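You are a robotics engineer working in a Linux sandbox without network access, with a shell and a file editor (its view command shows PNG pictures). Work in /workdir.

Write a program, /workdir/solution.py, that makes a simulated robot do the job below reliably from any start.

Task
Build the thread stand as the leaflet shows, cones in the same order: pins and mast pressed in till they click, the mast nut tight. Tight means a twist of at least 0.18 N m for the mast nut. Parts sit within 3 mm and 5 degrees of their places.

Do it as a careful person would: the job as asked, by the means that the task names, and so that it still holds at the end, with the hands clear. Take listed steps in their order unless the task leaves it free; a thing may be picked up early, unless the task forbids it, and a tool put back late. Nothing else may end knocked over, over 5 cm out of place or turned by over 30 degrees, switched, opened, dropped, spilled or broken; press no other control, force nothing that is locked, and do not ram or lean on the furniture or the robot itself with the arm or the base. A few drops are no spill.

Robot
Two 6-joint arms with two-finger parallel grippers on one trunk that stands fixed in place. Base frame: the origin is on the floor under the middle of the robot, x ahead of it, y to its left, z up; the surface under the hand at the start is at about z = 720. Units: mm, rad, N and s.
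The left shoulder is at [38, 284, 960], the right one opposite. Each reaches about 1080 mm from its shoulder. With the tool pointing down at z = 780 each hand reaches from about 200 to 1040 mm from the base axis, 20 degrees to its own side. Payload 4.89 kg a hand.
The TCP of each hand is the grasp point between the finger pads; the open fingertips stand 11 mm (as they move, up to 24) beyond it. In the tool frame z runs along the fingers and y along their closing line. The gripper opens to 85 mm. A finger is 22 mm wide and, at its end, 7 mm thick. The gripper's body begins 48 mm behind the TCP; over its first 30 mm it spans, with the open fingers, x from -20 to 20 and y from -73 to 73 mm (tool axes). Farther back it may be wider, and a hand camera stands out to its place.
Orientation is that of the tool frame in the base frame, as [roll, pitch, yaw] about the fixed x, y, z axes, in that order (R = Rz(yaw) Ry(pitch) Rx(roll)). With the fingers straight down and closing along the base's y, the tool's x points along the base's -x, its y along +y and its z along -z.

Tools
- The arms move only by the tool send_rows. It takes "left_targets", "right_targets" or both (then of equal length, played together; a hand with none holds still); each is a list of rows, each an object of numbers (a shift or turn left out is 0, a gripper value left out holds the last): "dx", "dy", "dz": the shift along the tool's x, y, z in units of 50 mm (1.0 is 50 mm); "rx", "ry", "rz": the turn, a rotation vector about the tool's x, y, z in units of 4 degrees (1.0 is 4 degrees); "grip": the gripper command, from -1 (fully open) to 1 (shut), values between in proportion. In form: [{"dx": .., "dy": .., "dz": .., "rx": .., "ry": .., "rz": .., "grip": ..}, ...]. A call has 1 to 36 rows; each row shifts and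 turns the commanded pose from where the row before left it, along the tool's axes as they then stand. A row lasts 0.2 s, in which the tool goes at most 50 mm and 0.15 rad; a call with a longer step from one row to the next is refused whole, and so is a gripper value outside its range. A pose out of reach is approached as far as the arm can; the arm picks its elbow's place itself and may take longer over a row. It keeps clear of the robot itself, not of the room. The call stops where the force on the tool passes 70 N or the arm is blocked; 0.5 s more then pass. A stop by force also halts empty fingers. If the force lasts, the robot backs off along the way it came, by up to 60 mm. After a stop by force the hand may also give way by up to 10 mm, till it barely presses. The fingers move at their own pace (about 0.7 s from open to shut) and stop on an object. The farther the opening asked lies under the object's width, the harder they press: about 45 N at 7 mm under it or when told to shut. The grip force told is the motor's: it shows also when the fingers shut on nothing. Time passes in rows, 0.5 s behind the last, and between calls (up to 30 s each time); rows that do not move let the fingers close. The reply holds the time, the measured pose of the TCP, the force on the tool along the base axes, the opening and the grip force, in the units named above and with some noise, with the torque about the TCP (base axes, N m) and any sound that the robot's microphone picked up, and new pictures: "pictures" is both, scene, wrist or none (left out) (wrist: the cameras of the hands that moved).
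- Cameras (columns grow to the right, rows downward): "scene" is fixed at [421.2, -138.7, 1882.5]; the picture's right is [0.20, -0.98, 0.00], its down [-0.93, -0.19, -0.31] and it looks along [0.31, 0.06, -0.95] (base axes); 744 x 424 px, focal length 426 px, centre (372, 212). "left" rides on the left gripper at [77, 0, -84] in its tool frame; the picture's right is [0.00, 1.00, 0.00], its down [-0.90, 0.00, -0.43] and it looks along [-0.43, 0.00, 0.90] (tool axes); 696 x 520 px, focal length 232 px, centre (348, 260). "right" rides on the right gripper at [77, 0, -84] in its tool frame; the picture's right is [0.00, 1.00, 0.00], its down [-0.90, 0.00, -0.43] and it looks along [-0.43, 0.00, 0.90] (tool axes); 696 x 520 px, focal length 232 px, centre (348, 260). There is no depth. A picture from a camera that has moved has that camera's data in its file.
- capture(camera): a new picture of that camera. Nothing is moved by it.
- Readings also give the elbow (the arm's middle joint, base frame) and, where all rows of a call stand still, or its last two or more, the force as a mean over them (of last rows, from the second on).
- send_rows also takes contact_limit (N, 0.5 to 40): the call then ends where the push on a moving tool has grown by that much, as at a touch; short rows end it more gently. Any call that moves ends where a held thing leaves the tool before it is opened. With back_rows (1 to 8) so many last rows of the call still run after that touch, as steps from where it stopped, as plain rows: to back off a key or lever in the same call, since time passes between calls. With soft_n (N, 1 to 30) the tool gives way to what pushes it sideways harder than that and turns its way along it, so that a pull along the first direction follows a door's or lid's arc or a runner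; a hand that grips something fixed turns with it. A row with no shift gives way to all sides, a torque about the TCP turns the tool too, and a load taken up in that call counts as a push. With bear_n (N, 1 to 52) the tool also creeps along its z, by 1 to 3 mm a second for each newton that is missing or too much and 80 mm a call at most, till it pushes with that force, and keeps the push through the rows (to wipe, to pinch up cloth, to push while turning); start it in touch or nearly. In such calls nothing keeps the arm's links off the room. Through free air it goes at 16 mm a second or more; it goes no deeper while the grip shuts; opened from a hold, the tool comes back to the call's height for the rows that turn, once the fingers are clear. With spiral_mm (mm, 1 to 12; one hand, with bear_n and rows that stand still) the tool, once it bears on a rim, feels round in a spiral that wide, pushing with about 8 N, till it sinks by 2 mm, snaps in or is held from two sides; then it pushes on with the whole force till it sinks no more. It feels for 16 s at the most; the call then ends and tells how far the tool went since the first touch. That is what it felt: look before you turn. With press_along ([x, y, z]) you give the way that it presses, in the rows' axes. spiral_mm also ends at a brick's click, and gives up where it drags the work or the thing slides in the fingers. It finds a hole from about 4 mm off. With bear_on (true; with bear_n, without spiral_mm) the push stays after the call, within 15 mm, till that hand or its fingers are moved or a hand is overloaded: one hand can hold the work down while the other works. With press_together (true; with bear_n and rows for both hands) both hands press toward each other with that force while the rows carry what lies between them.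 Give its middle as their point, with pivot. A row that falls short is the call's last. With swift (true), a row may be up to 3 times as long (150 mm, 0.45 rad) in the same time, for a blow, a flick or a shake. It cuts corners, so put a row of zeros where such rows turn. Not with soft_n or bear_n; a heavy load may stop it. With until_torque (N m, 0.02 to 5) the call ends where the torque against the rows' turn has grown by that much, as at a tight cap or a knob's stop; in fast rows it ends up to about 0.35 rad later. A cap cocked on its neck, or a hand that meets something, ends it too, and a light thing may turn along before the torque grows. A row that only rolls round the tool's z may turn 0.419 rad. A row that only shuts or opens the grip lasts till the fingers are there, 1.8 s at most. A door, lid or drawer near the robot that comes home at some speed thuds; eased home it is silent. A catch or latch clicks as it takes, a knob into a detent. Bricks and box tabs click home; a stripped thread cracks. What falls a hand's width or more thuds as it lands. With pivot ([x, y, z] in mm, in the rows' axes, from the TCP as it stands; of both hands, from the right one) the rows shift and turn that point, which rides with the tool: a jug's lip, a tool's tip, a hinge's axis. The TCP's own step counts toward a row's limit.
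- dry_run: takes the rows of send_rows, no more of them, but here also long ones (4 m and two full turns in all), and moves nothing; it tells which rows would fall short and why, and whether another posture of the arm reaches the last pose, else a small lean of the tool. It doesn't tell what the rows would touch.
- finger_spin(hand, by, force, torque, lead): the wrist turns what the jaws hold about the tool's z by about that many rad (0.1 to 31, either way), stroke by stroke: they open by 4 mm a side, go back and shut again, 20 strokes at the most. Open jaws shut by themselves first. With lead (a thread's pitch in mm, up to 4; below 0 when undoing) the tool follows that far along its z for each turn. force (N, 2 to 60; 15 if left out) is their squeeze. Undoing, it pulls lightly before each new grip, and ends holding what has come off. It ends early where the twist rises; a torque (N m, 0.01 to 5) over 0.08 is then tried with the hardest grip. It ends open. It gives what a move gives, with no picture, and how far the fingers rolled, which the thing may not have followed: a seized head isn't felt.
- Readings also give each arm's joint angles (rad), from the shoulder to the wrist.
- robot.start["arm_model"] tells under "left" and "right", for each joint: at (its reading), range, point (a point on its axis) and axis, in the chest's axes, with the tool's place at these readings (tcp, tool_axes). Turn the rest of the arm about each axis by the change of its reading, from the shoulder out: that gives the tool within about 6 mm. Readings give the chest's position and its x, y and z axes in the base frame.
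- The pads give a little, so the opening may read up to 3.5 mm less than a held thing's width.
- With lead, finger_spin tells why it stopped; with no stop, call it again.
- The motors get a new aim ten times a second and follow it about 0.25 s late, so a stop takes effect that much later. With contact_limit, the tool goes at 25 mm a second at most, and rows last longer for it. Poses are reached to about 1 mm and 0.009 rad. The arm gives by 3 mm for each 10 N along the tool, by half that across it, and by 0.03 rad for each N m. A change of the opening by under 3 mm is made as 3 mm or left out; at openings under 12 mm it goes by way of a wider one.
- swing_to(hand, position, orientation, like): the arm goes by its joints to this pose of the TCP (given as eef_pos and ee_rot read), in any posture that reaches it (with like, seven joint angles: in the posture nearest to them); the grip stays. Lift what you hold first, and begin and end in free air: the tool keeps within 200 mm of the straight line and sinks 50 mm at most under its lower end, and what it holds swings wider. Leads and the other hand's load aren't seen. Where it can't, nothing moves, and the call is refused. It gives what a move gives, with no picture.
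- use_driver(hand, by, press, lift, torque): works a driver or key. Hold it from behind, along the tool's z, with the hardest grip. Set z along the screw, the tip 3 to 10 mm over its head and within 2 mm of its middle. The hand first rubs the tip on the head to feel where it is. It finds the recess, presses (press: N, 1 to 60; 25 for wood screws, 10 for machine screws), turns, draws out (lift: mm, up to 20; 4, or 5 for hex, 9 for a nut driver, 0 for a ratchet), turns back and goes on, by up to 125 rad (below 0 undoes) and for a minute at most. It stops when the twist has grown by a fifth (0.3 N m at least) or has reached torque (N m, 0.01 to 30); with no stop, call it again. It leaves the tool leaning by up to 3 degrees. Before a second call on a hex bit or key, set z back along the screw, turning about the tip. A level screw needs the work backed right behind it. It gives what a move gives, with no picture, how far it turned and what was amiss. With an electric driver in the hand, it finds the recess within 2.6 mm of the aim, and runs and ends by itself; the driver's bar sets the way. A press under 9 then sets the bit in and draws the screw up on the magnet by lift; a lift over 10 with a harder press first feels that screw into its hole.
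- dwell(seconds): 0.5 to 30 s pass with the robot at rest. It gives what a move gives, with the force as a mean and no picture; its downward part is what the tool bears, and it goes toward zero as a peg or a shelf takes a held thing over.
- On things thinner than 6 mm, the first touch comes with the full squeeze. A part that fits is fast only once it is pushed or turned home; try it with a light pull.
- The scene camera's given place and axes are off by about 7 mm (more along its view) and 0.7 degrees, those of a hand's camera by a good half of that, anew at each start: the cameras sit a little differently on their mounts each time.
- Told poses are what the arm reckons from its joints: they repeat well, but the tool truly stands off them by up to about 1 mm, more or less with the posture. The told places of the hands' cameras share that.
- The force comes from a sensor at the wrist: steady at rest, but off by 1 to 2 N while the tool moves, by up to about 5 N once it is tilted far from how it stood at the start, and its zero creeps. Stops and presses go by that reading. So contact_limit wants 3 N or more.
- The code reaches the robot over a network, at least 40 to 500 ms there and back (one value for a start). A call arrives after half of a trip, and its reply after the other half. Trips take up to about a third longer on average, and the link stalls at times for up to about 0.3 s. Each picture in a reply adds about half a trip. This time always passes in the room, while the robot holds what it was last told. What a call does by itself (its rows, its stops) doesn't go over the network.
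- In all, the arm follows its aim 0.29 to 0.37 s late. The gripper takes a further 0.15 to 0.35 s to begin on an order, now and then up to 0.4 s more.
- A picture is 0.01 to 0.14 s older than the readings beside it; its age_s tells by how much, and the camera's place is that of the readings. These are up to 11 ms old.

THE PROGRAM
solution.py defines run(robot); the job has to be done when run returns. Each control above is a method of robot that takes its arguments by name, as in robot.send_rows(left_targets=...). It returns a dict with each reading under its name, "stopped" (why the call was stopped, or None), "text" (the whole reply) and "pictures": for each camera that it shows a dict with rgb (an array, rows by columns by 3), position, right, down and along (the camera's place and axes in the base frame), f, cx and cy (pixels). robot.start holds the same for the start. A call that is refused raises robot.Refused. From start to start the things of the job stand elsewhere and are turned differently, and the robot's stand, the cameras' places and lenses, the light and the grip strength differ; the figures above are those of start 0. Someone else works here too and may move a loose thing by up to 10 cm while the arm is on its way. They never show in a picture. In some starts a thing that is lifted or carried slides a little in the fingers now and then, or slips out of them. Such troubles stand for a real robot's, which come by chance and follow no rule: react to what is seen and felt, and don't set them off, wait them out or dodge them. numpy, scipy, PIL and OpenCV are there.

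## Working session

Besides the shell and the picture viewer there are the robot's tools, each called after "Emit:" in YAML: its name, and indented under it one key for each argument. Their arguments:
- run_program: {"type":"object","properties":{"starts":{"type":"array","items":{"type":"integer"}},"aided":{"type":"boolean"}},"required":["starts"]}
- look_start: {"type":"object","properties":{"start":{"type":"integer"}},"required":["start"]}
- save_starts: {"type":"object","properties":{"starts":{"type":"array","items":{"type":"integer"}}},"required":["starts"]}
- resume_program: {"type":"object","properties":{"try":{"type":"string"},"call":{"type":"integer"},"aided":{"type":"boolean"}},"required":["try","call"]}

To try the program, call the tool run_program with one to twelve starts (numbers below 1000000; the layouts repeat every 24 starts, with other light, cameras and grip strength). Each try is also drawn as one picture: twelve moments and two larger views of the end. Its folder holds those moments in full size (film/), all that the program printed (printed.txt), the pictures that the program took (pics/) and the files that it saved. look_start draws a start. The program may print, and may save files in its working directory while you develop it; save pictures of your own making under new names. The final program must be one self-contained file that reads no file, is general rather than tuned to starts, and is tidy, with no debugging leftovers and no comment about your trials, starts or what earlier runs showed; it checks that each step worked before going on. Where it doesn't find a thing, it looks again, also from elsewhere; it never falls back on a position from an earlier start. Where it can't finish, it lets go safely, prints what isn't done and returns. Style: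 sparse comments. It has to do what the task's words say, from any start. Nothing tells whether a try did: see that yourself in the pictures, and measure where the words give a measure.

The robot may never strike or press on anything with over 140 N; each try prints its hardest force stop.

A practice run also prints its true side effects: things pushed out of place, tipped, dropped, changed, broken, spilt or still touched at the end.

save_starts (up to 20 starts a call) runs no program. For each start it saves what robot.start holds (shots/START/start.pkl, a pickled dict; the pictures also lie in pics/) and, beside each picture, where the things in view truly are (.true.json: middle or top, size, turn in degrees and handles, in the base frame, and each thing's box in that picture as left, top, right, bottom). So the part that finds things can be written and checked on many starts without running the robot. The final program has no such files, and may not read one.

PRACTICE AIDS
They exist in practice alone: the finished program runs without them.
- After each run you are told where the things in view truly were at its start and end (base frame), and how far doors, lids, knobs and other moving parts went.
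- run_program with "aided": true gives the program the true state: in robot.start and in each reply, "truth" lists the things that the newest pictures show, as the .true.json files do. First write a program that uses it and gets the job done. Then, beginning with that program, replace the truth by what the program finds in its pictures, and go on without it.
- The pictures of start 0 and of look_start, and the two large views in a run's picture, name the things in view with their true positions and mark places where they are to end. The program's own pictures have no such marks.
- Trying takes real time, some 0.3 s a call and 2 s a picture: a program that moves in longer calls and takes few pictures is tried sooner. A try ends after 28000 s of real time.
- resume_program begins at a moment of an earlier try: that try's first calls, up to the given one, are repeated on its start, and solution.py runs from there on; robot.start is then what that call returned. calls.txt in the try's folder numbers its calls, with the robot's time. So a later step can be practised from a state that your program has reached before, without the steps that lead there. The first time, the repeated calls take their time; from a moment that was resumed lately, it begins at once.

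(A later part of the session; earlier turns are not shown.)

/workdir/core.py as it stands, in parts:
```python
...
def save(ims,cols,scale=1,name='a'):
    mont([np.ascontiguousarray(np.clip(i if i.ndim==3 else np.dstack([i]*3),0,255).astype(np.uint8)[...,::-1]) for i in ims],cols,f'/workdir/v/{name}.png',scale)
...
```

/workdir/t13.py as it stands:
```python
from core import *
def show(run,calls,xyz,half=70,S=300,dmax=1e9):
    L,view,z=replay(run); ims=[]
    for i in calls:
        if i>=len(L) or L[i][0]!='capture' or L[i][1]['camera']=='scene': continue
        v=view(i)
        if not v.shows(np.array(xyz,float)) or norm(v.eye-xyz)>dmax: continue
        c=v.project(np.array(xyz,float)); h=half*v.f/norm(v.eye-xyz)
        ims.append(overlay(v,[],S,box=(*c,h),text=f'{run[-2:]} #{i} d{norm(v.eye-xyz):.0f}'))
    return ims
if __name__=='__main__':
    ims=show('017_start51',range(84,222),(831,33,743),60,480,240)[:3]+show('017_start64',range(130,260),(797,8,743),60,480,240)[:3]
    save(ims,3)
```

Emit:
run_program:
  starts: [73,74,77,79,81,83,85,87,90,92,95,96]
  aided: true

```text
start 73: the program ran to its end; ended at 1020 s after 505 calls; force stops 0; side effects: none; picture: runs/019_start73/film.png
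truly, at the start (base frame, mm): felt pad middle [640.0, -314.0, 741.0], turned 3.0 degrees; cone holder middle [856.0, -80.0, 740.0], turned 82.0 degrees; brown thread cone middle [993.0, 23.0, 778.0], turned -106.0 degrees; felt pad middle [645.0, -404.0, 741.0], turned 3.0 degrees; cone holder middle [613.0, 263.0, 740.0], turned 14.0 degrees; blue thread cone middle [710.0, 228.0, 778.0], turned 104.0 degrees; felt pad middle [726.0, -310.0, 741.0], turned 3.0 degrees; cone holder middle [799.0, 166.0, 740.0], turned -150.0 degrees; yellow thread cone middle [861.0, 297.0, 778.0], turned 160.0 degrees; felt pad middle [730.0, -400.0, 741.0], turned 3.0 degrees; cone holder middle [884.0, 68.0, 740.0], turned 70.0 degrees; white thread cone middle [1027.0, 200.0, 778.0], turned -14.0 degrees; thread guide middle [641.0, -64.0, 743.0], turned -82.0 degrees; spool pin middle [895.0, -278.0, 771.0], turned -6.0 degrees; spool pin middle [891.0, -322.0, 771.0], turned -6.0 degrees; spool pin middle [886.0, -367.0, 771.0], turned -6.0 degrees
truly, at the end (base frame, mm): felt pad middle [746.0, 55.0, 741.0], turned 28.0 degrees; brown thread cone middle [746.0, 54.0, 803.0], turned -111.0 degrees; felt pad middle [747.0, -26.0, 741.0], turned 69.0 degrees; blue thread cone middle [747.0, -26.0, 803.0], turned 87.0 degrees; felt pad middle [747.0, -135.0, 741.0], turned 76.0 degrees; yellow thread cone middle [747.0, -137.0, 803.0], turned 130.0 degrees; felt pad middle [746.0, -215.0, 741.0], turned 20.0 degrees; white thread cone middle [746.0, -215.0, 803.0], turned -44.0 degrees; thread guide middle [747.0, -80.0, 958.0], turned -90.0 degrees; mast middle [747.0, -80.0, 857.0], turned -90.0 degrees; mast nut middle [747.0, -80.0, 971.0], turned 2.0 degrees

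start 74: the program ran to its end; ended at 3498 s after 1600 calls; force stops 0; side effects: none; picture: runs/019_start74/film.png
truly, at the start (base frame, mm): felt pad middle [706.0, -212.0, 741.0], turned 4.0 degrees; cone holder middle [627.0, 364.0, 740.0], turned -31.0 degrees; brown thread cone middle [1033.0, 125.0, 778.0], turned 158.0 degrees; felt pad middle [712.0, -301.0, 741.0], turned 4.0 degrees; cone holder middle [843.0, 317.0, 740.0], turned 119.0 degrees; blue thread cone middle [789.0, 478.0, 778.0], turned 82.0 degrees; felt pad middle [792.0, -206.0, 741.0], turned 4.0 degrees; cone holder middle [776.0, 348.0, 740.0], turned -7.0 degrees; yellow thread cone middle [1063.0, 410.0, 778.0], turned -124.0 degrees; felt pad middle [798.0, -295.0, 741.0], turned 4.0 degrees; cone holder middle [528.0, 389.0, 740.0], turned -154.0 degrees; white thread cone middle [992.0, 250.0, 778.0], turned 49.0 degrees; thread guide middle [703.0, 156.0, 743.0], turned -93.0 degrees; spool pin middle [935.0, -214.0, 771.0], turned -4.0 degrees; spool pin middle [931.0, -259.0, 771.0], turned -4.0 degrees; spool pin middle [928.0, -304.0, 771.0], turned -4.0 degrees
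truly, at the end (base frame, mm): felt pad middle [706.0, -212.0, 741.0], turned 4.0 degrees; cone holder middle [627.0, 364.0, 740.0], turned -31.0 degrees; brown thread cone middle [1033.0, 125.0, 778.0], turned 158.0 degrees; felt pad middle [712.0, -301.0, 741.0], turned 4.0 degrees; cone holder middle [843.0, 317.0, 740.0], turned 119.0 degrees; blue thread cone middle [789.0, 478.0, 778.0], turned 82.0 degrees; felt pad middle [792.0, -206.0, 741.0], turned 4.0 degrees; cone holder middle [776.0, 348.0, 740.0], turned -7.0 degrees; yellow thread cone middle [1063.0, 410.0, 778.0], turned -124.0 degrees; felt pad middle [798.0, -295.0, 741.0], turned 4.0 degrees; cone holder middle [528.0, 389.0, 740.0], turned -154.0 degrees; white thread cone middle [992.0, 250.0, 778.0], turned 49.0 degrees; thread guide middle [703.0, 156.0, 743.0], turned -93.0 degrees; spool pin middle [797.0, 125.0, 771.0], turned 54.0 degrees; spool pin middle [797.0, 15.0, 771.0], turned 15.0 degrees; spool pin middle [798.0, -65.0, 771.0], turned -34.0 degrees
Not finished: the pin was not found. Still to mount: pin, pad, pad, pad, pad, holder, holder, holder, holder, brown cone, blue cone, yellow cone, white cone, mast, guide, nut.

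start 77: the program ran to its end; ended at 1911 s after 1024 calls; force stops 0; side effects: none; picture: runs/019_start77/film.png
truly, at the start (base frame, mm): felt pad middle [704.0, -211.0, 741.0], turned -9.0 degrees; cone holder middle [960.0, 284.0, 740.0], turned -46.0 degrees; brown thread cone middle [985.0, 165.0, 778.0], turned 154.0 degrees; felt pad middle [690.0, -300.0, 741.0], turned -9.0 degrees; cone holder middle [889.0, 282.0, 740.0], turned 173.0 degrees; blue thread cone middle [894.0, 173.0, 778.0], turned -170.0 degrees; felt pad middle [789.0, -224.0, 741.0], turned -9.0 degrees; cone holder middle [929.0, 64.0, 740.0], turned -136.0 degrees; yellow thread cone middle [804.0, 442.0, 778.0], turned -49.0 degrees; felt pad middle [775.0, -313.0, 741.0], turned -9.0 degrees; cone holder middle [556.0, 223.0, 740.0], turned -120.0 degrees; white thread cone middle [688.0, 278.0, 778.0], turned -173.0 degrees; thread guide middle [677.0, -6.0, 743.0], turned -78.0 degrees; spool pin middle [918.0, -259.0, 771.0], turned 2.0 degrees; spool pin middle [919.0, -304.0, 771.0], turned 2.0 degrees; spool pin middle [921.0, -349.0, 771.0], turned 2.0 degrees
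truly, at the end (base frame, mm): felt pad middle [797.0, 155.0, 741.0], turned 14.0 degrees; cone holder middle [797.0, -36.0, 765.0], turned -118.0 degrees; brown thread cone middle [985.0, 165.0, 778.0], turned 154.0 degrees; felt pad middle [797.0, -115.0, 741.0], turned 2.0 degrees; cone holder middle [798.0, 154.0, 765.0], turned 176.0 degrees; blue thread cone middle [894.0, 173.0, 778.0], turned -170.0 degrees; felt pad middle [797.0, 75.0, 741.0], turned 31.0 degrees; cone holder middle [916.0, 83.0, 739.0], turned -147.0 degrees; yellow thread cone middle [804.0, 442.0, 778.0], turned -49.0 degrees; felt pad middle [797.0, -35.0, 741.0], turned 45.0 degrees; cone holder middle [797.0, -114.0, 765.0], turned -136.0 degrees; white thread cone middle [688.0, 278.0, 778.0], turned -173.0 degrees; thread guide middle [677.0, -6.0, 743.0], turned -78.0 degrees; spool pin middle [797.0, 75.0, 771.0], turned 75.0 degrees; spool pin middle [797.0, -35.0, 771.0], turned 117.0 degrees; spool pin middle [797.0, -115.0, 771.0], turned 67.0 degrees
Not finished: the holder is out of reach. Still to mount: holder, brown cone, blue cone, yellow cone, white cone, mast, guide, nut.

start 79: the program ran to its end; ended at 924 s after 504 calls; force stops 0; side effects: none; picture: runs/019_start79/film.png
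truly, at the start (base frame, mm): felt pad middle [614.0, -177.0, 741.0], turned -9.0 degrees; cone holder middle [603.0, 281.0, 740.0], turned -7.0 degrees; brown thread cone middle [1004.0, 247.0, 778.0], turned -166.0 degrees; felt pad middle [601.0, -266.0, 741.0], turned -9.0 degrees; cone holder middle [682.0, 477.0, 740.0], turned -138.0 degrees; blue thread cone middle [655.0, 357.0, 778.0], turned -100.0 degrees; felt pad middle [699.0, -190.0, 741.0], turned -9.0 degrees; cone holder middle [947.0, 63.0, 740.0], turned -107.0 degrees; yellow thread cone middle [806.0, 568.0, 778.0], turned 147.0 degrees; felt pad middle [686.0, -279.0, 741.0], turned -9.0 degrees; cone holder middle [892.0, 175.0, 740.0], turned -110.0 degrees; white thread cone middle [782.0, 350.0, 778.0], turned -35.0 degrees; thread guide middle [614.0, 69.0, 743.0], turned -93.0 degrees; spool pin middle [895.0, -129.0, 771.0], turned -6.0 degrees; spool pin middle [890.0, -174.0, 771.0], turned -6.0 degrees; spool pin middle [885.0, -218.0, 771.0], turned -6.0 degrees
truly, at the end (base frame, mm): felt pad middle [747.0, 206.0, 741.0], turned 20.0 degrees; brown thread cone middle [747.0, 206.0, 803.0], turned -161.0 degrees; felt pad middle [747.0, 15.0, 741.0], turned 31.0 degrees; blue thread cone middle [746.0, 125.0, 803.0], turned -117.0 degrees; felt pad middle [747.0, 125.0, 741.0], turned 36.0 degrees; yellow thread cone middle [746.0, 15.0, 803.0], turned 105.0 degrees; felt pad middle [747.0, -65.0, 741.0], turned 5.0 degrees; white thread cone middle [747.0, -64.0, 803.0], turned -65.0 degrees; thread guide middle [747.0, 70.0, 958.0], turned -90.0 degrees; mast middle [747.0, 70.0, 857.0], turned -91.0 degrees; mast nut middle [747.0, 70.0, 971.0], turned 59.0 degrees

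start 81: the program ran to its end; ended at 1175 s after 617 calls; force stops 0; side effects: none; picture: runs/019_start81/film.png
truly, at the start (base frame, mm): felt pad middle [600.0, -201.0, 741.0], turned -13.0 degrees; cone holder middle [528.0, 339.0, 740.0], turned 90.0 degrees; brown thread cone middle [971.0, 130.0, 778.0], turned -28.0 degrees; felt pad middle [579.0, -289.0, 741.0], turned -13.0 degrees; cone holder middle [850.0, 478.0, 740.0], turned -135.0 degrees; blue thread cone middle [855.0, 178.0, 778.0], turned 86.0 degrees; felt pad middle [684.0, -221.0, 741.0], turned -13.0 degrees; cone holder middle [1046.0, 477.0, 740.0], turned -2.0 degrees; yellow thread cone middle [1069.0, 164.0, 778.0], turned -153.0 degrees; felt pad middle [663.0, -309.0, 741.0], turned -13.0 degrees; cone holder middle [920.0, 330.0, 740.0], turned -176.0 degrees; white thread cone middle [774.0, 359.0, 778.0], turned -36.0 degrees; thread guide middle [605.0, 40.0, 743.0], turned -87.0 degrees; spool pin middle [870.0, -196.0, 771.0], turned 3.0 degrees; spool pin middle [872.0, -241.0, 771.0], turned 3.0 degrees; spool pin middle [874.0, -286.0, 771.0], turned 3.0 degrees
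truly, at the end (base frame, mm): felt pad middle [746.0, 205.0, 741.0], turned 12.0 degrees; brown thread cone middle [747.0, 206.0, 803.0], turned -28.0 degrees; felt pad middle [747.0, 15.0, 741.0], turned 29.0 degrees; blue thread cone middle [747.0, 124.0, 803.0], turned 80.0 degrees; felt pad middle [747.0, -65.0, 741.0], turned -2.0 degrees; yellow thread cone middle [746.0, 15.0, 803.0], turned -157.0 degrees; felt pad middle [747.0, 125.0, 741.0], turned 37.0 degrees; white thread cone middle [747.0, -64.0, 803.0], turned -66.0 degrees; thread guide middle [747.0, 70.0, 958.0], turned -90.0 degrees; mast middle [747.0, 70.0, 857.0], turned -90.0 degrees; mast nut middle [747.0, 70.0, 971.0], turned -87.0 degrees

start 83: the program ran to its end; ended at 1102 s after 581 calls; force stops 0; side effects: none; picture: runs/019_start83/film.png
truly, at the start (base frame, mm): felt pad middle [692.0, -339.0, 741.0], turned 29.0 degrees; cone holder middle [659.0, 107.0, 740.0], turned -177.0 degrees; brown thread cone middle [1074.0, 331.0, 778.0], turned 43.0 degrees; felt pad middle [735.0, -418.0, 741.0], turned 29.0 degrees; cone holder middle [584.0, 149.0, 740.0], turned 87.0 degrees; blue thread cone middle [828.0, 304.0, 778.0], turned 126.0 degrees; felt pad middle [767.0, -298.0, 741.0], turned 29.0 degrees; cone holder middle [771.0, 389.0, 740.0], turned 86.0 degrees; yellow thread cone middle [1019.0, 478.0, 778.0], turned 148.0 degrees; felt pad middle [810.0, -377.0, 741.0], turned 29.0 degrees; cone holder middle [683.0, 217.0, 740.0], turned 124.0 degrees; white thread cone middle [953.0, 155.0, 778.0], turned 114.0 degrees; thread guide middle [664.0, -87.0, 743.0], turned -72.0 degrees; spool pin middle [922.0, -228.0, 771.0], turned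 6.0 degrees; spool pin middle [926.0, -272.0, 771.0], turned 6.0 degrees; spool pin middle [931.0, -317.0, 771.0], turned 6.0 degrees
truly, at the end (base frame, mm): felt pad middle [797.0, -164.0, 741.0], turned 41.0 degrees; brown thread cone middle [797.0, 106.0, 803.0], turned 25.0 degrees; felt pad middle [796.0, -85.0, 741.0], turned 93.0 degrees; blue thread cone middle [796.0, 25.0, 803.0], turned 107.0 degrees; felt pad middle [797.0, 25.0, 741.0], turned -21.0 degrees; yellow thread cone middle [796.0, -84.0, 803.0], turned 122.0 degrees; felt pad middle [797.0, 105.0, 741.0], turned 38.0 degrees; white thread cone middle [797.0, -163.0, 803.0], turned 92.0 degrees; thread guide middle [797.0, -30.0, 958.0], turned -90.0 degrees; mast middle [797.0, -30.0, 857.0], turned -90.0 degrees; mast nut middle [797.0, -30.0, 971.0], turned 131.0 degrees

start 85: the program ran to its end; ended at 984 s after 506 calls; force stops 0; side effects: none; picture: runs/019_start85/film.png
truly, at the start (base frame, mm): felt pad middle [753.0, -421.0, 741.0], turned -3.0 degrees; cone holder middle [912.0, 242.0, 740.0], turned 101.0 degrees; brown thread cone middle [951.0, 159.0, 778.0], turned -119.0 degrees; felt pad middle [749.0, -511.0, 741.0], turned -3.0 degrees; cone holder middle [790.0, 164.0, 740.0], turned 93.0 degrees; blue thread cone middle [1070.0, -42.0, 778.0], turned 51.0 degrees; felt pad middle [839.0, -425.0, 741.0], turned -3.0 degrees; cone holder middle [932.0, -173.0, 740.0], turned -59.0 degrees; yellow thread cone middle [980.0, 356.0, 778.0], turned -126.0 degrees; felt pad middle [835.0, -515.0, 741.0], turned -3.0 degrees; cone holder middle [867.0, 324.0, 740.0], turned -134.0 degrees; white thread cone middle [945.0, 23.0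, 778.0], turned 60.0 degrees; thread guide middle [690.0, -56.0, 743.0], turned -90.0 degrees; spool pin middle [943.0, -329.0, 771.0], turned -1.0 degrees; spool pin middle [942.0, -374.0, 771.0], turned -1.0 degrees; spool pin middle [941.0, -419.0, 771.0], turned -1.0 degrees
truly, at the end (base frame, mm): felt pad middle [797.0, -265.0, 741.0], turned 12.0 degrees; brown thread cone middle [798.0, 6.0, 803.0], turned 143.0 degrees; felt pad middle [798.0, 5.0, 741.0], turned 32.0 degrees; blue thread cone middle [796.0, -77.0, 803.0], turned 55.0 degrees; felt pad middle [797.0, -75.0, 741.0], turned 61.0 degrees; cone holder middle [798.0, -264.0, 765.0], turned -54.0 degrees; yellow thread cone middle [797.0, -183.0, 803.0], turned -174.0 degrees; felt pad middle [797.0, -185.0, 741.0], turned 71.0 degrees; cone holder middle [797.0, -76.0, 765.0], turned 149.0 degrees; white thread cone middle [798.0, -263.0, 803.0], turned 33.0 degrees; thread guide middle [797.0, -130.0, 958.0], turned -89.0 degrees; spool pin middle [797.0, -75.0, 771.0], turned 66.0 degrees; spool pin middle [797.0, -265.0, 771.0], turned 57.0 degrees; mast middle [797.0, -130.0, 857.0], turned -89.0 degrees; mast nut middle [797.0, -130.0, 971.0], turned -170.0 degrees

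start 87: the program ran to its end; ended at 1121 s after 586 calls; force stops 0; side effects: none; picture: runs/019_start87/film.png
truly, at the start (base frame, mm): felt pad middle [718.0, -285.0, 741.0], turned 8.0 degrees; cone holder middle [873.0, 482.0, 740.0], turned 52.0 degrees; brown thread cone middle [613.0, 280.0, 778.0], turned 49.0 degrees; felt pad middle [730.0, -374.0, 741.0], turned 8.0 degrees; cone holder middle [666.0, 177.0, 740.0], turned 18.0 degrees; blue thread cone middle [749.0, 236.0, 778.0], turned -30.0 degrees; felt pad middle [803.0, -274.0, 741.0], turned 8.0 degrees; cone holder middle [633.0, -118.0, 740.0], turned 174.0 degrees; yellow thread cone middle [848.0, 311.0, 778.0], turned -71.0 degrees; felt pad middle [815.0, -363.0, 741.0], turned 8.0 degrees; cone holder middle [1031.0, 92.0, 740.0], turned -56.0 degrees; white thread cone middle [943.0, 337.0, 778.0], turned -78.0 degrees; thread guide middle [710.0, -52.0, 743.0], turned -87.0 degrees; spool pin middle [913.0, -284.0, 771.0], turned 1.0 degrees; spool pin middle [914.0, -329.0, 771.0], turned 1.0 degrees; spool pin middle [915.0, -374.0, 771.0], turned 1.0 degrees
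truly, at the end (base frame, mm): felt pad middle [797.0, 24.0, 741.0], turned 52.0 degrees; brown thread cone middle [797.0, 105.0, 803.0], turned 40.0 degrees; felt pad middle [798.0, -165.0, 741.0], turned 22.0 degrees; blue thread cone middle [797.0, 25.0, 803.0], turned -43.0 degrees; felt pad middle [796.0, 105.0, 741.0], turned 34.0 degrees; yellow thread cone middle [798.0, -84.0, 803.0], turned -48.0 degrees; felt pad middle [798.0, -85.0, 741.0], turned 54.0 degrees; white thread cone middle [797.0, -164.0, 803.0], turned -123.0 degrees; thread guide middle [797.0, -30.0, 958.0], turned -90.0 degrees; mast middle [797.0, -30.0, 857.0], turned -90.0 degrees; mast nut middle [797.0, -30.0, 971.0], turned 140.0 degrees

start 90: the program ran to its end; ended at 1588 s after 719 calls; force stops 0; side effects: none; picture: runs/019_start90/film.png
truly, at the start (base frame, mm): felt pad middle [722.0, -161.0, 741.0], turned 0.0 degrees; cone holder middle [632.0, -27.0, 740.0], turned 70.0 degrees; brown thread cone middle [1009.0, 168.0, 778.0], turned 84.0 degrees; felt pad middle [722.0, -251.0, 741.0], turned 0.0 degrees; cone holder middle [746.0, 317.0, 740.0], turned -109.0 degrees; blue thread cone middle [912.0, 529.0, 778.0], turned -176.0 degrees; felt pad middle [808.0, -161.0, 741.0], turned 0.0 degrees; cone holder middle [947.0, 43.0, 740.0], turned -85.0 degrees; yellow thread cone middle [1064.0, 429.0, 778.0], turned 125.0 degrees; felt pad middle [808.0, -251.0, 741.0], turned 0.0 degrees; cone holder middle [976.0, 319.0, 740.0], turned 140.0 degrees; white thread cone middle [573.0, 334.0, 778.0], turned 53.0 degrees; thread guide middle [707.0, 55.0, 743.0], turned -91.0 degrees; spool pin middle [936.0, -172.0, 771.0], turned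 1.0 degrees; spool pin middle [937.0, -217.0, 771.0], turned 1.0 degrees; spool pin middle [938.0, -262.0, 771.0], turned 1.0 degrees
truly, at the end (base frame, mm): felt pad middle [798.0, 205.0, 741.0], turned 25.0 degrees; brown thread cone middle [797.0, 206.0, 803.0], turned 81.0 degrees; felt pad middle [797.0, -65.0, 741.0], turned 11.0 degrees; blue thread cone middle [797.0, 126.0, 803.0], turned 155.0 degrees; felt pad middle [797.0, 125.0, 741.0], turned 39.0 degrees; yellow thread cone middle [796.0, 15.0, 803.0], turned 108.0 degrees; felt pad middle [797.0, 16.0, 741.0], turned 41.0 degrees; white thread cone middle [795.0, -65.0, 803.0], turned 29.0 degrees; thread guide middle [797.0, 70.0, 958.0], turned -90.0 degrees; mast middle [797.0, 70.0, 857.0], turned -90.0 degrees; mast nut middle [797.0, 70.0, 971.0], turned -23.0 degrees

start 92: the program ran to its end; ended at 1083 s after 596 calls; force stops 0; side effects: none; picture: runs/019_start92/film.png
truly, at the start (base frame, mm): felt pad middle [736.0, -227.0, 741.0], turned -4.0 degrees; cone holder middle [638.0, 329.0, 740.0], turned 66.0 degrees; brown thread cone middle [799.0, 329.0, 778.0], turned -146.0 degrees; felt pad middle [729.0, -317.0, 741.0], turned -4.0 degrees; cone holder middle [921.0, 433.0, 740.0], turned -41.0 degrees; blue thread cone middle [948.0, 525.0, 778.0], turned -160.0 degrees; felt pad middle [822.0, -234.0, 741.0], turned -4.0 degrees; cone holder middle [717.0, 254.0, 740.0], turned -166.0 degrees; yellow thread cone middle [1012.0, 254.0, 778.0], turned 50.0 degrees; felt pad middle [815.0, -323.0, 741.0], turned -4.0 degrees; cone holder middle [796.0, 456.0, 740.0], turned -111.0 degrees; white thread cone middle [615.0, 237.0, 778.0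], turned 60.0 degrees; thread guide middle [706.0, 56.0, 743.0], turned -86.0 degrees; spool pin middle [919.0, -223.0, 771.0], turned 1.0 degrees; spool pin middle [920.0, -268.0, 771.0], turned 1.0 degrees; spool pin middle [921.0, -312.0, 771.0], turned 1.0 degrees
truly, at the end (base frame, mm): felt pad middle [797.0, -35.0, 741.0], turned 114.0 degrees; brown thread cone middle [797.0, 156.0, 803.0], turned -159.0 degrees; felt pad middle [797.0, -115.0, 741.0], turned 9.0 degrees; blue thread cone middle [795.0, 74.0, 803.0], turned 165.0 degrees; felt pad middle [797.0, 155.0, 741.0], turned 68.0 degrees; yellow thread cone middle [795.0, -35.0, 803.0], turned 40.0 degrees; felt pad middle [797.0, 75.0, 741.0], turned 46.0 degrees; white thread cone middle [797.0, -115.0, 803.0], turned 32.0 degrees; thread guide middle [797.0, 20.0, 958.0], turned -90.0 degrees; mast middle [797.0, 20.0, 857.0], turned -90.0 degrees; mast nut middle [797.0, 20.0, 971.0], turned 130.0 degrees

start 95: the program ran to its end; ended at 5092 s after 2173 calls; force stops 0; side effects: none; picture: runs/019_start95/film.png
truly, at the start (base frame, mm): felt pad middle [720.0, -326.0, 741.0], turned 6.0 degrees; cone holder middle [661.0, -47.0, 740.0], turned 17.0 degrees; brown thread cone middle [969.0, 274.0, 778.0], turned -102.0 degrees; felt pad middle [729.0, -416.0, 741.0], turned 6.0 degrees; cone holder middle [628.0, 328.0, 740.0], turned -50.0 degrees; blue thread cone middle [695.0, 231.0, 778.0], turned -72.0 degrees; felt pad middle [806.0, -318.0, 741.0], turned 6.0 degrees; cone holder middle [1041.0, 75.0, 740.0], turned -162.0 degrees; yellow thread cone middle [923.0, 439.0, 778.0], turned -111.0 degrees; felt pad middle [815.0, -407.0,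 741.0], turned 6.0 degrees; cone holder middle [833.0, 209.0, 740.0], turned 155.0 degrees; white thread cone middle [853.0, 345.0, 778.0], turned -34.0 degrees; thread guide middle [757.0, 2.0, 743.0], turned -93.0 degrees; spool pin middle [980.0, -290.0, 771.0], turned -3.0 degrees; spool pin middle [977.0, -335.0, 771.0], turned -3.0 degrees; spool pin middle [975.0, -380.0, 771.0], turned -3.0 degrees
truly, at the end (base frame, mm): felt pad middle [830.0, -174.0, 741.0], turned 17.0 degrees; brown thread cone middle [833.0, 96.0, 803.0], turned -108.0 degrees; felt pad middle [830.0, -94.0, 741.0], turned 62.0 degrees; blue thread cone middle [833.0, 16.0, 803.0], turned -84.0 degrees; felt pad middle [832.0, 16.0, 741.0], turned 54.0 degrees; yellow thread cone middle [830.0, -93.0, 803.0], turned -151.0 degrees; felt pad middle [833.0, 96.0, 741.0], turned 49.0 degrees; white thread cone middle [829.0, -175.0, 803.0], turned -70.0 degrees; thread guide middle [778.0, 1.0, 725.0], turned -91.0 degrees; mast middle [831.0, -39.0, 857.0], turned -92.0 degrees; mast nut middle [864.0, -561.0, 728.0], turned 20.0 degrees
Not finished: the guide was not found. Still to mount: guide, nut.

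start 96: the program ran to its end; ended at 893 s after 509 calls; force stops 0; side effects: none; picture: runs/019_start96/film.png
truly, at the start (base frame, mm): felt pad middle [677.0, -364.0, 741.0], turned 15.0 degrees; cone holder middle [655.0, 275.0, 740.0], turned -60.0 degrees; brown thread cone middle [821.0, 183.0, 778.0], turned -34.0 degrees; felt pad middle [701.0, -450.0, 741.0], turned 15.0 degrees; cone holder middle [605.0, -104.0, 740.0], turned 53.0 degrees; blue thread cone middle [769.0, 436.0, 778.0], turned -121.0 degrees; felt pad middle [760.0, -341.0, 741.0], turned 15.0 degrees; cone holder middle [1036.0, -1.0, 740.0], turned -32.0 degrees; yellow thread cone middle [1042.0, 328.0, 778.0], turned -151.0 degrees; felt pad middle [783.0, -428.0, 741.0], turned 15.0 degrees; cone holder middle [904.0, -104.0, 740.0], turned 177.0 degrees; white thread cone middle [1012.0, 174.0, 778.0], turned 77.0 degrees; thread guide middle [681.0, -98.0, 743.0], turned -94.0 degrees; spool pin middle [926.0, -250.0, 771.0], turned 2.0 degrees; spool pin middle [927.0, -295.0, 771.0], turned 2.0 degrees; spool pin middle [928.0, -340.0, 771.0], turned 2.0 degrees
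truly, at the end (base frame, mm): felt pad middle [797.0, 55.0, 741.0], turned 41.0 degrees; brown thread cone middle [797.0, 54.0, 803.0], turned -43.0 degrees; felt pad middle [796.0, -215.0, 741.0], turned 34.0 degrees; blue thread cone middle [797.0, -27.0, 803.0], turned -153.0 degrees; felt pad middle [797.0, -26.0, 741.0], turned 71.0 degrees; yellow thread cone middle [797.0, -137.0, 803.0], turned 177.0 degrees; felt pad middle [797.0, -135.0, 741.0], turned 73.0 degrees; white thread cone middle [797.0, -215.0, 803.0], turned 50.0 degrees; thread guide middle [797.0, -80.0, 958.0], turned -90.0 degrees; mast middle [797.0, -80.0, 857.0], turned -90.0 degrees; mast nut middle [797.0, -80.0, 971.0], turned 165.0 degrees
```

```bash
cd /workdir; for s in 73 79 81 83 85 87 90 92 96; do echo "== $s"; grep -h "TROUBLE\|LOST\|recognised\|aside\|pruned\|tight\|drag\|spiral" runs/019_start$s/notes.txt | cut -c1-170; done
```

```text
== 73
== 79
== 81
70 t122 aside nut [477.1 -90.  720.6] 0.01 left [844.1  52.6 747.5  -0.2   0. ] [477.1 -90.  747.5  -0.7   0. ]
338 t562 LOST holder [632.9 182.9 870.4] 10.70 0.00 None
338 t562 TROUBLE the holder slipped out of the fingers
389 t647 recognised holder [550.9 272.1 739.5] [-0.89, 0.44, -0.13] 0.60 False
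389 t647 aside holder [457.  110.  720.6] 3.55 left [524.7 285.1 750.1  -0.5   0.7] [469.8 103.8 768.2  -0.5  -1. ]
== 83
196 t328 TROUBLE the right arm was stopped: stopped in row 2 (right hand): the held thing left the tool; the commanded pose is now the measured one
196 t328 tight route 1.95 [796.4  27.4 767.2   0.8  -0. ] [795.7 -81.6 847.3   0.8  -0. ]
227 t374 spiral [-0.4, -0.1, -54.1] [-0.1 -0.2  2. ] stopped in row 3 (right hand): it sank and bears again, or is held fro False
295 t479 TROUBLE the fingers did not close on the holder
348 t577 recognised holder [552.1 109.  739.2] [0.0, 0.0, 1.0] 0.89 False
== 85
== 87
394 t634 spiral [-1.9, -3.4, -0.4] [1.7 3.7 7. ] None False
397 t638 TROUBLE the yellow cone stuck 6 mm over its place
406 t667 spiral [4.9, -0.3, -0.1] [-4.3  3.3  8.2] None False
410 t671 TROUBLE the yellow cone stuck 6 mm over its place
419 t694 spiral [-0.3, 3.3, -24.5] [0.8 0.1 2.3] stopped in row 3 (left hand): it sank and bears again, or is held from False
422 t697 TROUBLE the yellow cone stuck 5 mm over its place
== 90
70 t136 aside nut [506.2  20.  720.1] 0.01 right [ 784.  -358.2  747.1   -0.1    0. ] [506.2  20.  747.1   0.6   0. ]
453 t830 LOST mast [ 854.1 -105.9  920.3] 4.30 0.10 None
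453 t830 TROUBLE the mast slipped out of the fingers
502 t937 recognised mast [952.9 -30.5 728.6] [0.46, 0.89, 0.0] 0.46 False
502 t937 aside mast [ 794.3 -400.   728.6] 12.99 right [947.  -42.1 747.4  -2.   -0.6] [ 689.3 -400.   747.4    0.    -0.6]
539 t1035 spiral [-5.1, 2.1, -1.0] [ 0.9 -4.1  7. ] None False
544 t1043 TROUBLE the mast stuck 23 mm over its place
556 t1076 spiral [-5.1, 1.3, -1.0] [ 0.4 -3.8  7.4] None False
560 t1082 TROUBLE the mast stuck 22 mm over its place
569 t1112 spiral [-0.5, 5.1, -0.5] [-0.6 -3.1  7.2] None False
573 t1118 TROUBLE the mast stuck 22 mm over its place
643 t1269 spiral [-4.9, -1.1, -0.9] [ 2.1 -2.6  5.7] None False
648 t1278 TROUBLE the mast stuck 4 mm over its place
658 t1306 spiral [-3.0, 1.7, -23.5] [ 2.2 -0.2  0. ] stopped in row 3 (right hand): it sank and bears again, or is held fro False
== 92
70 t110 aside nut [577.9   0.  719.7] 1.20 right [917.2 -36.7 748.2   0.4   0.2] [575.9  -1.  748.2   0.5   0.2]
207 t325 TROUBLE the fingers did not close on the pad
257 t410 recognised pad [ 736.4 -227.9  741.2] [0.0, 0.0, 1.0] 0.56 False
== 96
```

```bash
cd /workdir && grep -v "stock\|locate" runs/019_start74/notes.txt | cut -c1-260 | head -50
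```

```text
35 t63 camera left [ 1.9  0.6  1.1  0.4 -0.9  0.4] 719.35
70 t130 camera right [-2.1  0.1  6.3  0.6 -0.2 -0.3] 718.91
70 t130 aside nut [568.8  40.  719.1] 0.01 right [ 687.8 -430.8  746.1   -0.2    0. ] [568.8  40.  746.1   0.5   0. ]
80 t167 grasp nut right [ 687.7 -430.5  746.1   -0.2    0. ] [ 0.3 -0.2 -0.7] 27.60 49.00 [-1.2 -0.6  1.6]
82 t170 stop stopped in row 5 (right hand): the held thing left the tool; the commanded pose is now the [ 657.3 -310.5  825.3] [-0.9 -0.8  0.9]
83 t172 LOST nut [ 657.1 -310.7  799. ] 14.30 0.10 None
83 t172 TROUBLE the nut slipped out of the fingers
124 t240 guesses nut [(array([ 681., -519.,  726.]), 1.71)]
133 t266 recognised nut [ 682.1 -518.2  726.6] [0.0, 0.0, 1.0] 0.53 False
133 t266 aside nut [569.   40.  719.1] 0.01 right [ 682.1 -518.2  746.1   -0.4    0. ] [569.   40.  746.1   0.5   0. ]
143 t291 grasp nut right [ 681.4 -518.2  746.1   -0.4    0. ] [ 0.4 -0.2 -0.2] 27.60 48.70 [-1.6 -0.8  0.8]
147 t300 lower [ 0.3 -0.1  0. ] [ 0.1 -1.   1.7] False
149 t302 ==== pin 1.04 0.00 right [ 929.  -304.1  797.6    0.8    0. ] [798.7 -64.4 797.6   0.2   0. ]
159 t320 grasp pin right [ 928.6 -303.4  797.6    0.8    0. ] [ 0.6 -0.  -0.5] 9.90 48.40 [-0.9 -0.2  1.9]
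167 t331 lower [ 0.7 -0.1  3.8] [-0.2 -0.6 -2. ] False
168 t334 push [798.6 -64.7 797.1] [-0.8 -0.6  2.4] True
170 t336 ==== pin 1.33 0.08 right [ 931.9 -258.5  797.6    0.8    0. ] [797.   15.3 797.6   1.2   0. ]
179 t350 grasp pin right [ 932.1 -258.4  797.6    0.8    0. ] [ 0.7 -0.4 -0.1] 9.90 48.70 [-0.9 -0.4  0.8]
188 t363 lower [0.  0.3 3.1] [-1.3 -1.1 -3.2] False
189 t366 push [797.3  16.  797.4] [-1.6 -1.6  0.7] True
191 t368 ==== pin 1.17 0.41 right [ 933.1 -213.5  799.2    0.     0.2] [796.5 123.4 799.2   1.1   0.2]
200 t383 grasp pin right [ 933.6 -214.4  799.2    0.     0.2] [-0.4  0.1  0.9] 9.90 49.50 [-0.5 -0.7  0.8]
209 t395 lower [-0.5  0.2  6.3] [-1.8  0.2 -1.8] False
210 t398 push [796.4 123.2 800.2] [-1.   0.7  2.2] True
212 t401 ==== pin 1.51 0.71 right [ 923.  -345.   799.9   -1.     0.3] [794.  203.  799.9   0.5   0.3]
221 t416 grasp pin right [ 922.8 -344.1  799.9   -1.     0.3] [ 0.7 -0.5  0.2] 9.90 48.80 [-1.1 -0.4  0.4]
223 t420 stop stopped in row 13 (right hand): the held thing left the tool; the commanded pose is now th [834.   36.9 906.3] [-0.5 -1.   0.5]
224 t422 LOST pin [837.5  37.  831.6] 0.00 39.50 None
224 t422 TROUBLE the pin slipped out of the fingers
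265 t486 guesses pin [(array([ 936., -214.,  770.]), 1.05), (array([ 933., -259.,  770.]), 0.76), (array([ 927., -349.,  770.]), 0.69), (array([ 930., -304.,  770.]), 0.67), (array([802., 106., 759.]), 0.64), (array([828., -63., 742.]), 0.51)]
274 t515 recognised pin [ 936.3 -214.5  770.1] [0.0, 0.0, 1.0] 0.24 True
283 t538 recognised pin [ 933.1 -259.3  770.1] [0.0, 0.0, 1.0] 0.21 True
293 t565 recognised pin [ 926.5 -349.1  770.1] [0.0, 0.0, 1.0] 0.18 True
321 t617 guesses pin [(array([ 930., -304.,  770.]), 1.33), (array([ 933., -259.,  770.]), 1.26), (array([ 978., -289.,  724.]), 1.11), (array([ 976., -228.,  724.]), 1.11), (array([406., 634., 724.]), 1.1), (array([ 985., -335.,  724.]), 1.1)]
331 t651 recognised pin [ 929.8 -304.2  770.1] [0.0, 0.0, 1.0] 0.20 True
340 t674 recognised pin [ 933.1 -259.3  770.1] [0.0, 0.0, 1.0] 0.23 True
350 t700 recognised pin [ 977.5 -288.1  724.1] [-0.04, 1.0, 0.0] 0.10 False
350 t700 TROUBLE the pin was not found
390 t772 guesses pin [(array([ 937., -214.,  770.]), 1.03), (array([ 930., -304.,  770.]), 0.75), (array([ 933., -259.,  770.]), 0.71), (array([ 927., -349.,  770.]), 0.65), (array([801., 100., 758.]), 0.59), (array([581.,  41., 724.]), 0.46)]
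399 t798 recognised pin [ 936.6 -214.5  770.1] [0.0, 0.0, 1.0] 0.19 True
409 t824 recognised pin [ 930.  -304.2  770.1] [0.0, 0.0, 1.0] 0.22 True
418 t847 recognised pin [ 933.3 -259.4  770.1] [0.0, 0.0, 1.0] 0.23 True
446 t896 guesses pin [(array([ 930., -304.,  770.]), 1.2), (array([ 933., -259.,  770.]), 1.19), (array([ 985., -332.,  724.]), 1.15), (array([406., 633., 724.]), 1.09), (array([ 971., -217.,  724.]), 1.08), (array([ 442., -718.,  724.]), 1.0)]
456 t928 recognised pin [ 930.  -304.2  770.1] [0.0, 0.0, 1.0] 0.21 True
465 t951 recognised pin [ 933.3 -259.4  770.1] [0.0, 0.0, 1.0] 0.22 True
475 t975 recognised pin [ 975.  -324.4  724.1] [-0.07, -1.0, 0.0] 0.12 False
475 t975 TROUBLE the pin was not found
515 t1041 guesses pin [(array([ 937., -215.,  770.]), 0.94), (array([ 930., -304.,  770.]), 0.91), (array([ 927., -349.,  770.]), 0.72), (array([ 933., -259.,  770.]), 0.68), (array([834., -58., 735.]), 0.47), (array([808., -68., 742.]), 0.47)]
524 t1070 recognised pin [ 936.6 -214.6  770.1] [0.0, 0.0, 1.0] 0.22 True
534 t1095 recognised pin [ 930.1 -304.4  770.1] [0.0, 0.0, 1.0] 0.22 True
```

```bash
cd /workdir && cat > t27.py <<'EOF'
import sys,glob,dev,numpy as np
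L=dev.log(glob.glob(f'/workdir/runs/{sys.argv[1]}')[0]); lo,hi=int(sys.argv[2]),int(sys.argv[3]); seen={}
for i in range(lo,min(hi,len(L)-1)+1):
    for t in L[i][2].get('truth',[]):
        if sys.argv[4] in t['name']:
            k=(t['name'],)+tuple(np.round(np.array(t['centre'])/4))
            if k not in seen: seen[k]=[t['name'],np.round(t['centre']).tolist(),'tilt',t.get('tilt'),'yaw',t.get('yaw'),[]]
            seen[k][-1].append(i)
for v in seen.values(): print(*v[:-1],v[-1][:8])
EOF
python t27.py 019_start74 222 400 pin; ls runs/019_start74/film runs/019_start74/pics | head -30
```

```text
spool pin [797.0, 125.0, 771.0] tilt 0 yaw 54.0 [222, 223, 224, 225, 226, 227, 228, 229]
spool pin [797.0, 15.0, 771.0] tilt 0 yaw 15.0 [222, 223, 224, 225, 226, 227, 228, 229]
spool pin [798.0, -65.0, 771.0] tilt 1 yaw -34.0 [222, 223, 224, 225, 226, 227, 228, 229]
runs/019_start74/film:
00_0s.png
01_58s.png
02_175s.png
03_296s.png
04_572s.png
05_890s.png
06_1232s.png
07_1532s.png
08_2093s.png
09_2585s.png
10_3348s.png
11_3498s.png

runs/019_start74/pics:
000_left.json
000_left.png
000_right.json
000_right.png
000_scene.json
000_scene.png
006_left.json
006_left.png
010_left.json
010_left.png
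013_left.json
013_left.png
017_left.json
017_left.png
021_left.json
```

View /workdir/runs/019_start74/film.png

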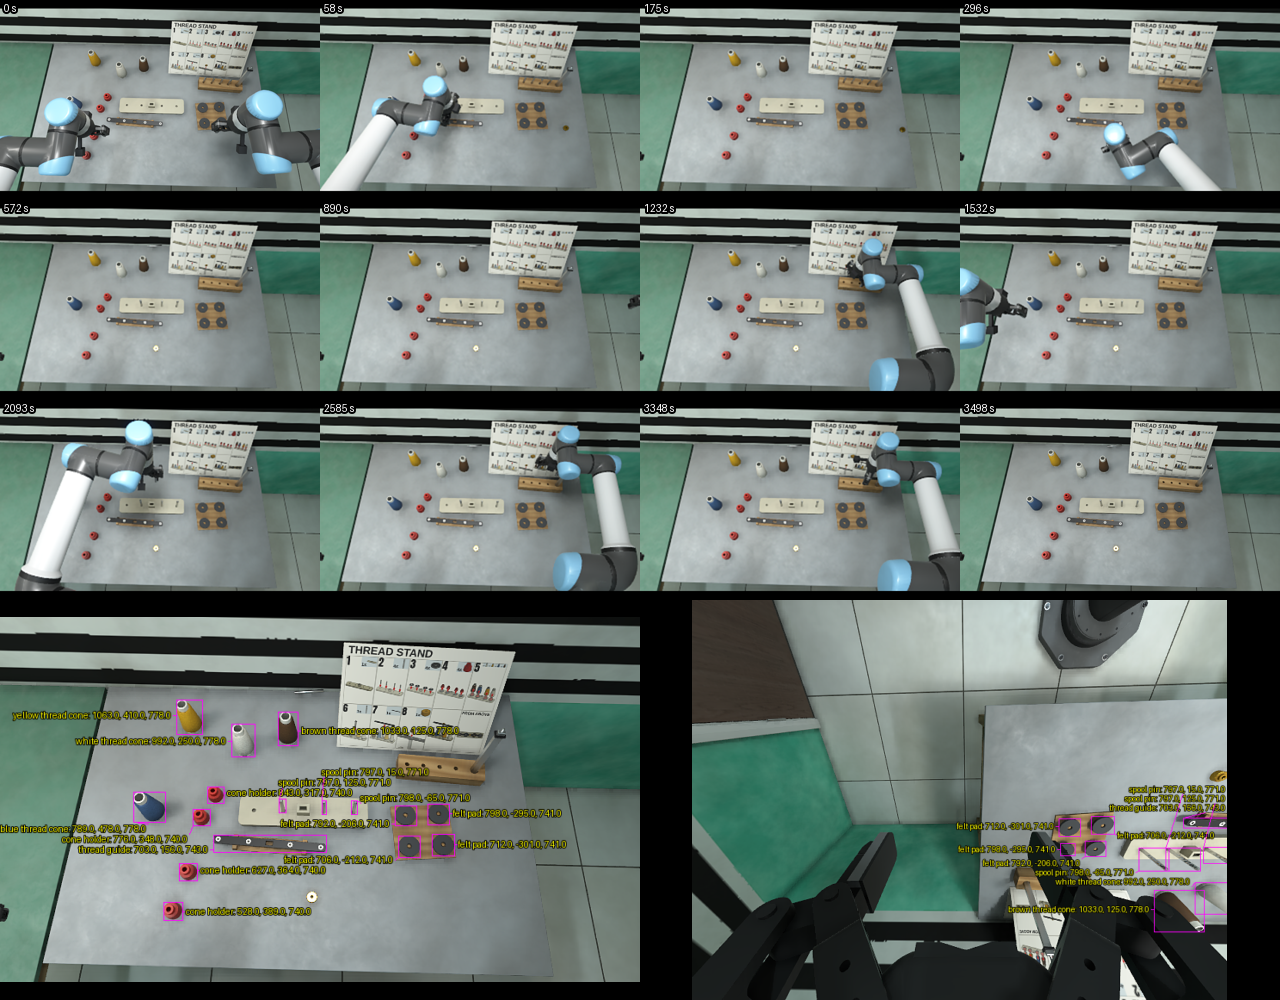

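```bash
cd /workdir && grep -v "stock\|locate" runs/019_start77/notes.txt | grep -n "" | sed -n '38,75p' | cut -c1-220; python t27.py 019_start77 250 500 holder | tail -12
```

```text
38:277 t468 TROUBLE the left arm was stopped: stopped in row 1 (left hand): the held thing left the tool; the commanded pose is now the measured one
39:285 t480 lower [ 1.3  0.4 10.4] [1.3 0.5 1.2] False
40:288 t483 verify pad [ 0.3 -0.2  0. ] 0.00 0.88
41:288 t483 ==== pad 1.12 4.43 right [ 789.  -224.6  755.4    0.1    0. ] [796.4  74.1 759.4   0.8   0. ]
42:298 t500 grasp pad right [ 789.1 -224.7  755.4    0.1    0. ] [ 0.6 -0.5  0.4] 49.20 4.00 [-0.5  0.1  1.3]
43:307 t514 lower [ 0.2  0.3 12. ] [-0.5 -0.2  0.7] False
44:310 t516 verify pad [ 0.2 -0.   0. ] 0.00 0.92
45:310 t516 ==== holder 0.00 0.02 right [554.9 223.5 770.    0.7   0. ] [ 796.2 -115.7  795.     0.4    0. ]
46:320 t531 grasp holder right [555.3 222.6 770.    0.7   0. ] [ 0.9 -0.1  0.1] 22.40 49.90 [-0.4  0.6 -0.2]
47:325 t538 under pin [-0.3 -0.2  0. ] 0.84
48:332 t548 lower [-0.  -0.2 -0.1] [-1.  -0.5  2.2] False
49:336 t551 verify holder [-0.2 -0.1  0. ] 0.00 0.73
50:336 t551 ==== holder 0.04 0.02 left [888.3 282.  770.   -0.4   0. ] [797.4 155.1 795.   -0.3   0. ]
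51:348 t572 grasp holder left [888.2 281.8 770.   -0.4   0. ] [-0.1  1.3  1. ] 23.20 50.20 [ 0.6 -0.2  0.4]
52:353 t577 under pin [ 1.9 -1.   0. ] 0.88
53:357 t585 lower [ 1.4 -0.4 -0.1] [1.  0.1 1.2] False
54:360 t587 verify holder [ 0.2 -0.7  0. ] 0.00 0.78
55:360 t587 ==== holder 0.36 0.43 left [957.4 283.1 771.6   0.1   0.2] [795.  -33.4 796.6  -1.2   0.2]
56:369 t600 grasp holder left [956.8 283.1 771.6   0.1   0.2] [-0.2  0.3  0.3] 23.90 49.60 [0.6 0.8 0.6]
57:374 t607 under pin [-0.1 -1.7  0. ] 0.79
58:381 t617 lower [-0.1 -1.7 -0.5] [-0.4  0.4  4.2] False
59:385 t620 verify holder [-0.7 -2.4  0. ] 0.00 0.66
60:385 t620 ==== holder 0.72 0.45 left [925.9  64.8 771.6  -0.4   0.2] [796.1  78.  796.6  -1.3   0.2]
61:394 t633 grasp holder left [925.6  64.6 771.6  -0.4   0.2] [ 0.5 -0.2 -1. ] 22.40 49.60 [0.6 0.5 0.7]
62:396 t636 stop stopped in row 5 (left hand): the held thing left the tool; the commanded pose is now the  [925.9  63.9 913.3] [ 0.8 -0.1 -0.5]
63:397 t638 LOST holder [927.7  63.5 863.1] 10.40 0.10 None
64:397 t638 TROUBLE the holder slipped out of the fingers
65:437 t696 guesses holder [(array([915.,  83., 739.]), 2.2), (array([796.,  75., 765.]), 0.28)]
66:449 t736 recognised holder [915.2  82.1 739.7] [0.56, -0.82, -0.12] 0.69 False
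67:449 t736 ==== holder inf inf None None None
68:449 t736 TROUBLE the holder is out of reach
69:487 t799 guesses holder [(array([916.,  82., 739.]), 1.02), (array([797.,  75., 765.]), 0.28)]
70:499 t841 recognised holder [915.2  82.  739.8] [0.56, -0.82, -0.12] 0.70 False
71:499 t841 ==== holder inf inf None None None
72:499 t841 TROUBLE the holder is out of reach
73:537 t903 guesses holder [(array([915.,  82., 740.]), 0.57), (array([796.,  75., 765.]), 0.28)]
74:549 t945 recognised holder [915.3  82.2 739.8] [0.56, -0.82, -0.12] 0.68 False
75:549 t945 ==== holder inf inf None None None
cone holder [811.0, 198.0, 850.0] tilt 0 yaw 175.0 [353]
cone holder [798.0, 154.0, 849.0] tilt 0 yaw 175.0 [354]
cone holder [798.0, 154.0, 841.0] tilt 0 yaw 175.0 [355, 356]
cone holder [798.0, 154.0, 765.0] tilt 0 yaw 176.0 [357, 358, 359, 360, 361, 362, 363, 364]
cone holder [960.0, 284.0, 759.0] tilt 0 yaw -46.0 [370]
cone holder [796.0, -36.0, 890.0] tilt 0 yaw -118.0 [371, 372]
cone holder [755.0, -52.0, 851.0] tilt 0 yaw -118.0 [373, 374]
cone holder [796.0, -36.0, 851.0] tilt 0 yaw -118.0 [375]
cone holder [796.0, -36.0, 841.0] tilt 0 yaw -118.0 [376, 377, 378, 379, 380]
cone holder [797.0, -36.0, 765.0] tilt 0 yaw -118.0 [381, 382, 383, 384, 385, 386, 387, 388]
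cone holder [929.0, 64.0, 760.0] tilt 0 yaw -136.0 [395]
cone holder [916.0, 83.0, 739.0] tilt 97 yaw -147.0 [396, 397, 398, 399, 400, 401, 402, 403]
```

```bash
cd /workdir && grep -v "stock" runs/019_start95/notes.txt | sed -n '3,22p' | cut -c1-200; grep -v "stock" runs/019_start95/notes.txt | grep -A14 "push.*9[0-9][0-9]\.[0-9]\] " | tail -22| cut -c1-260
```

```text
70 t149 drag [-16 -12   0] 0.13
74 t170 locate base [-0.1 -0.4  0. ] -0.21 0.93
76 t172 locate base [-0.  -0.1  0. ] -0.23 0.87
80 t181 grasp base right [847.1 -29.2 771.7   1.6   0. ] [0.2 0.5 0.6] 26.00 51.20 [-0.3  0.4  0.7]
125 t264 aside guide [ 631.7 -130.   720.6] 5.53 left [757.2   2.3 756.9  -1.6   0. ] [ 631.7 -130.   745.9   -0.8    0. ]
131 t281 locate guide [ 0.3 -0.7  0. ] 0.22 1.00
133 t283 locate guide [-0.  -0.2  0. ] 0.17 0.99
137 t292 grasp guide left [757.5   1.4 756.9  -1.6   0. ] [ 1.   1.1 -0.2] 21.90 50.80 [-0.9  0.4  0.7]
139 t295 stop stopped in row 4 (left hand): the held thing left the tool; the commanded pose is now the  [725.8 -31.  825.3] [ 0.5  0.8 -0.3]
140 t297 LOST guide [725.8 -32.3 807.4] 8.00 0.00 None
140 t297 TROUBLE the guide slipped out of the fingers
179 t367 guesses guide [(array([778.,   1., 726.]), 2.41), (array([779.,  61., 744.]), 0.81), (array([781., -88., 743.]), 0.78), (array([782., -38., 744.]), 0.75), (array([778., 112., 741.]), 0.73)]
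188 t404 recognised guide [782.2   2.2 738.4] [-0.27, -0.01, 0.96] 0.19 False
199 t431 recognised guide [777.1  58.8 743.6] [0.0, 0.0, 1.0] 0.10 False
210 t459 recognised guide [778.7 -98.8 741.2] [-0.0, -0.1, 0.99] 0.08 False
238 t520 guesses guide [(array([778.,  -1., 730.]), 1.71), (array([779.,  81., 726.]), 1.31), (array([773., -69., 744.]), 0.83), (array([780., -93., 744.]), 0.81), (array([783.,  51., 752.]), 0.76), (
249 t562 recognised guide [780.   -1.6 741.8] [-0.56, 0.01, 0.83] 0.19 False
258 t582 recognised guide [781.8  99.3 732.8] [0.0, 0.03, 1.0] 0.08 False
269 t609 recognised guide [777.2 -65.6 743.6] [0.0, 0.0, 1.0] 0.15 False
269 t609 ==== pin 1.48 0.70 right [ 977.7 -287.   801.4   -0.7    0.3] [ 824.5 -173.6  801.4    0.1    0.3]
654 t1294 push [819.8 -38.2 914.2] [-1.5  0.6  1.3] False
662 t1311 push [ 830.9  -38.2 1000.1] [-0.5  0.2  2.2] True
663 t1312 TROUBLE the guide was not found
705 t1392 guesses guide [(array([778.,   1., 726.]), 2.44), (array([782., -87., 743.]), 0.8), (array([777.,  59., 744.]), 0.77), (array([794., -43., 744.]), 0.69), (array([781.,  98., 741.]), 0.68), (array([832., -38., 959.]), 0.42)]
716 t1436 recognised guide [778.2  -0.1 736.6] [-0.06, 0.07, 1.0] 0.26 False
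727 t1463 recognised guide [781.2 -98.4 741.2] [0.0, -0.1, 0.99] 0.14 False
738 t1493 recognised guide [780.2  51.1 741.7] [0.0, 0.03, 1.0] 0.12 False
764 t1546 guesses guide [(array([779.,   2., 725.]), 2.5), (array([780.,  83., 743.]), 0.98), (array([773., -68., 744.]), 0.94), (array([775.,  28., 749.]), 0.84), (array([790., -89., 744.]), 0.74), (array([832., -38., 959.]), 0.28)]
775 t1585 recognised guide [782.7   0.1 740. ] [-0.28, 0.04, 0.96] 0.28 False
784 t1611 recognised guide [775.4  80.6 742.8] [0.0, 0.1, 0.99] 0.16 False
795 t1636 recognised guide [774.3 -66.1 743.6] [0.0, 0.0, 1.0] 0.16 False
795 t1636 TROUBLE the guide was not found
835 t1708 guesses guide [(array([778.,   1., 727.]), 2.46), (array([781., -57., 744.]), 1.0), (array([778., 112., 741.]), 0.75), (array([778., -87., 743.]), 0.75), (array([779.,  59., 743.]), 0.73), (array([832., -38., 959.]), 0.41)]
846 t1749 recognised guide [782.    2.  743.6] [0.0, 0.0, 1.0] 0.21 False
858 t1785 recognised guide [780.8 -49.3 743.6] [0.0, 0.0, 1.0] 0.10 False
```

```bash
cd /workdir && python t27.py 019_start95 137 200 guide; cat > t24.py <<'EOF'
from t13 import *
ims=show('019_start95',range(179,189),(778,1,726),170,500,600)[:3]+show('019_start77',range(437,450),(916,83,739),130,500,600)[:3]
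save(ims,3)
EOF
python t24.py
```

```text
thread guide [758.0, 2.0, 743.0] tilt 0 yaw -93.0 [137]
thread guide [758.0, 2.0, 763.0] tilt 0 yaw -93.0 [138]
thread guide [776.0, 1.0, 731.0] tilt 143 yaw -92.0 [139]
thread guide [778.0, 1.0, 725.0] tilt 180 yaw -91.0 [140, 141, 142, 143, 144, 145, 146, 147]
```

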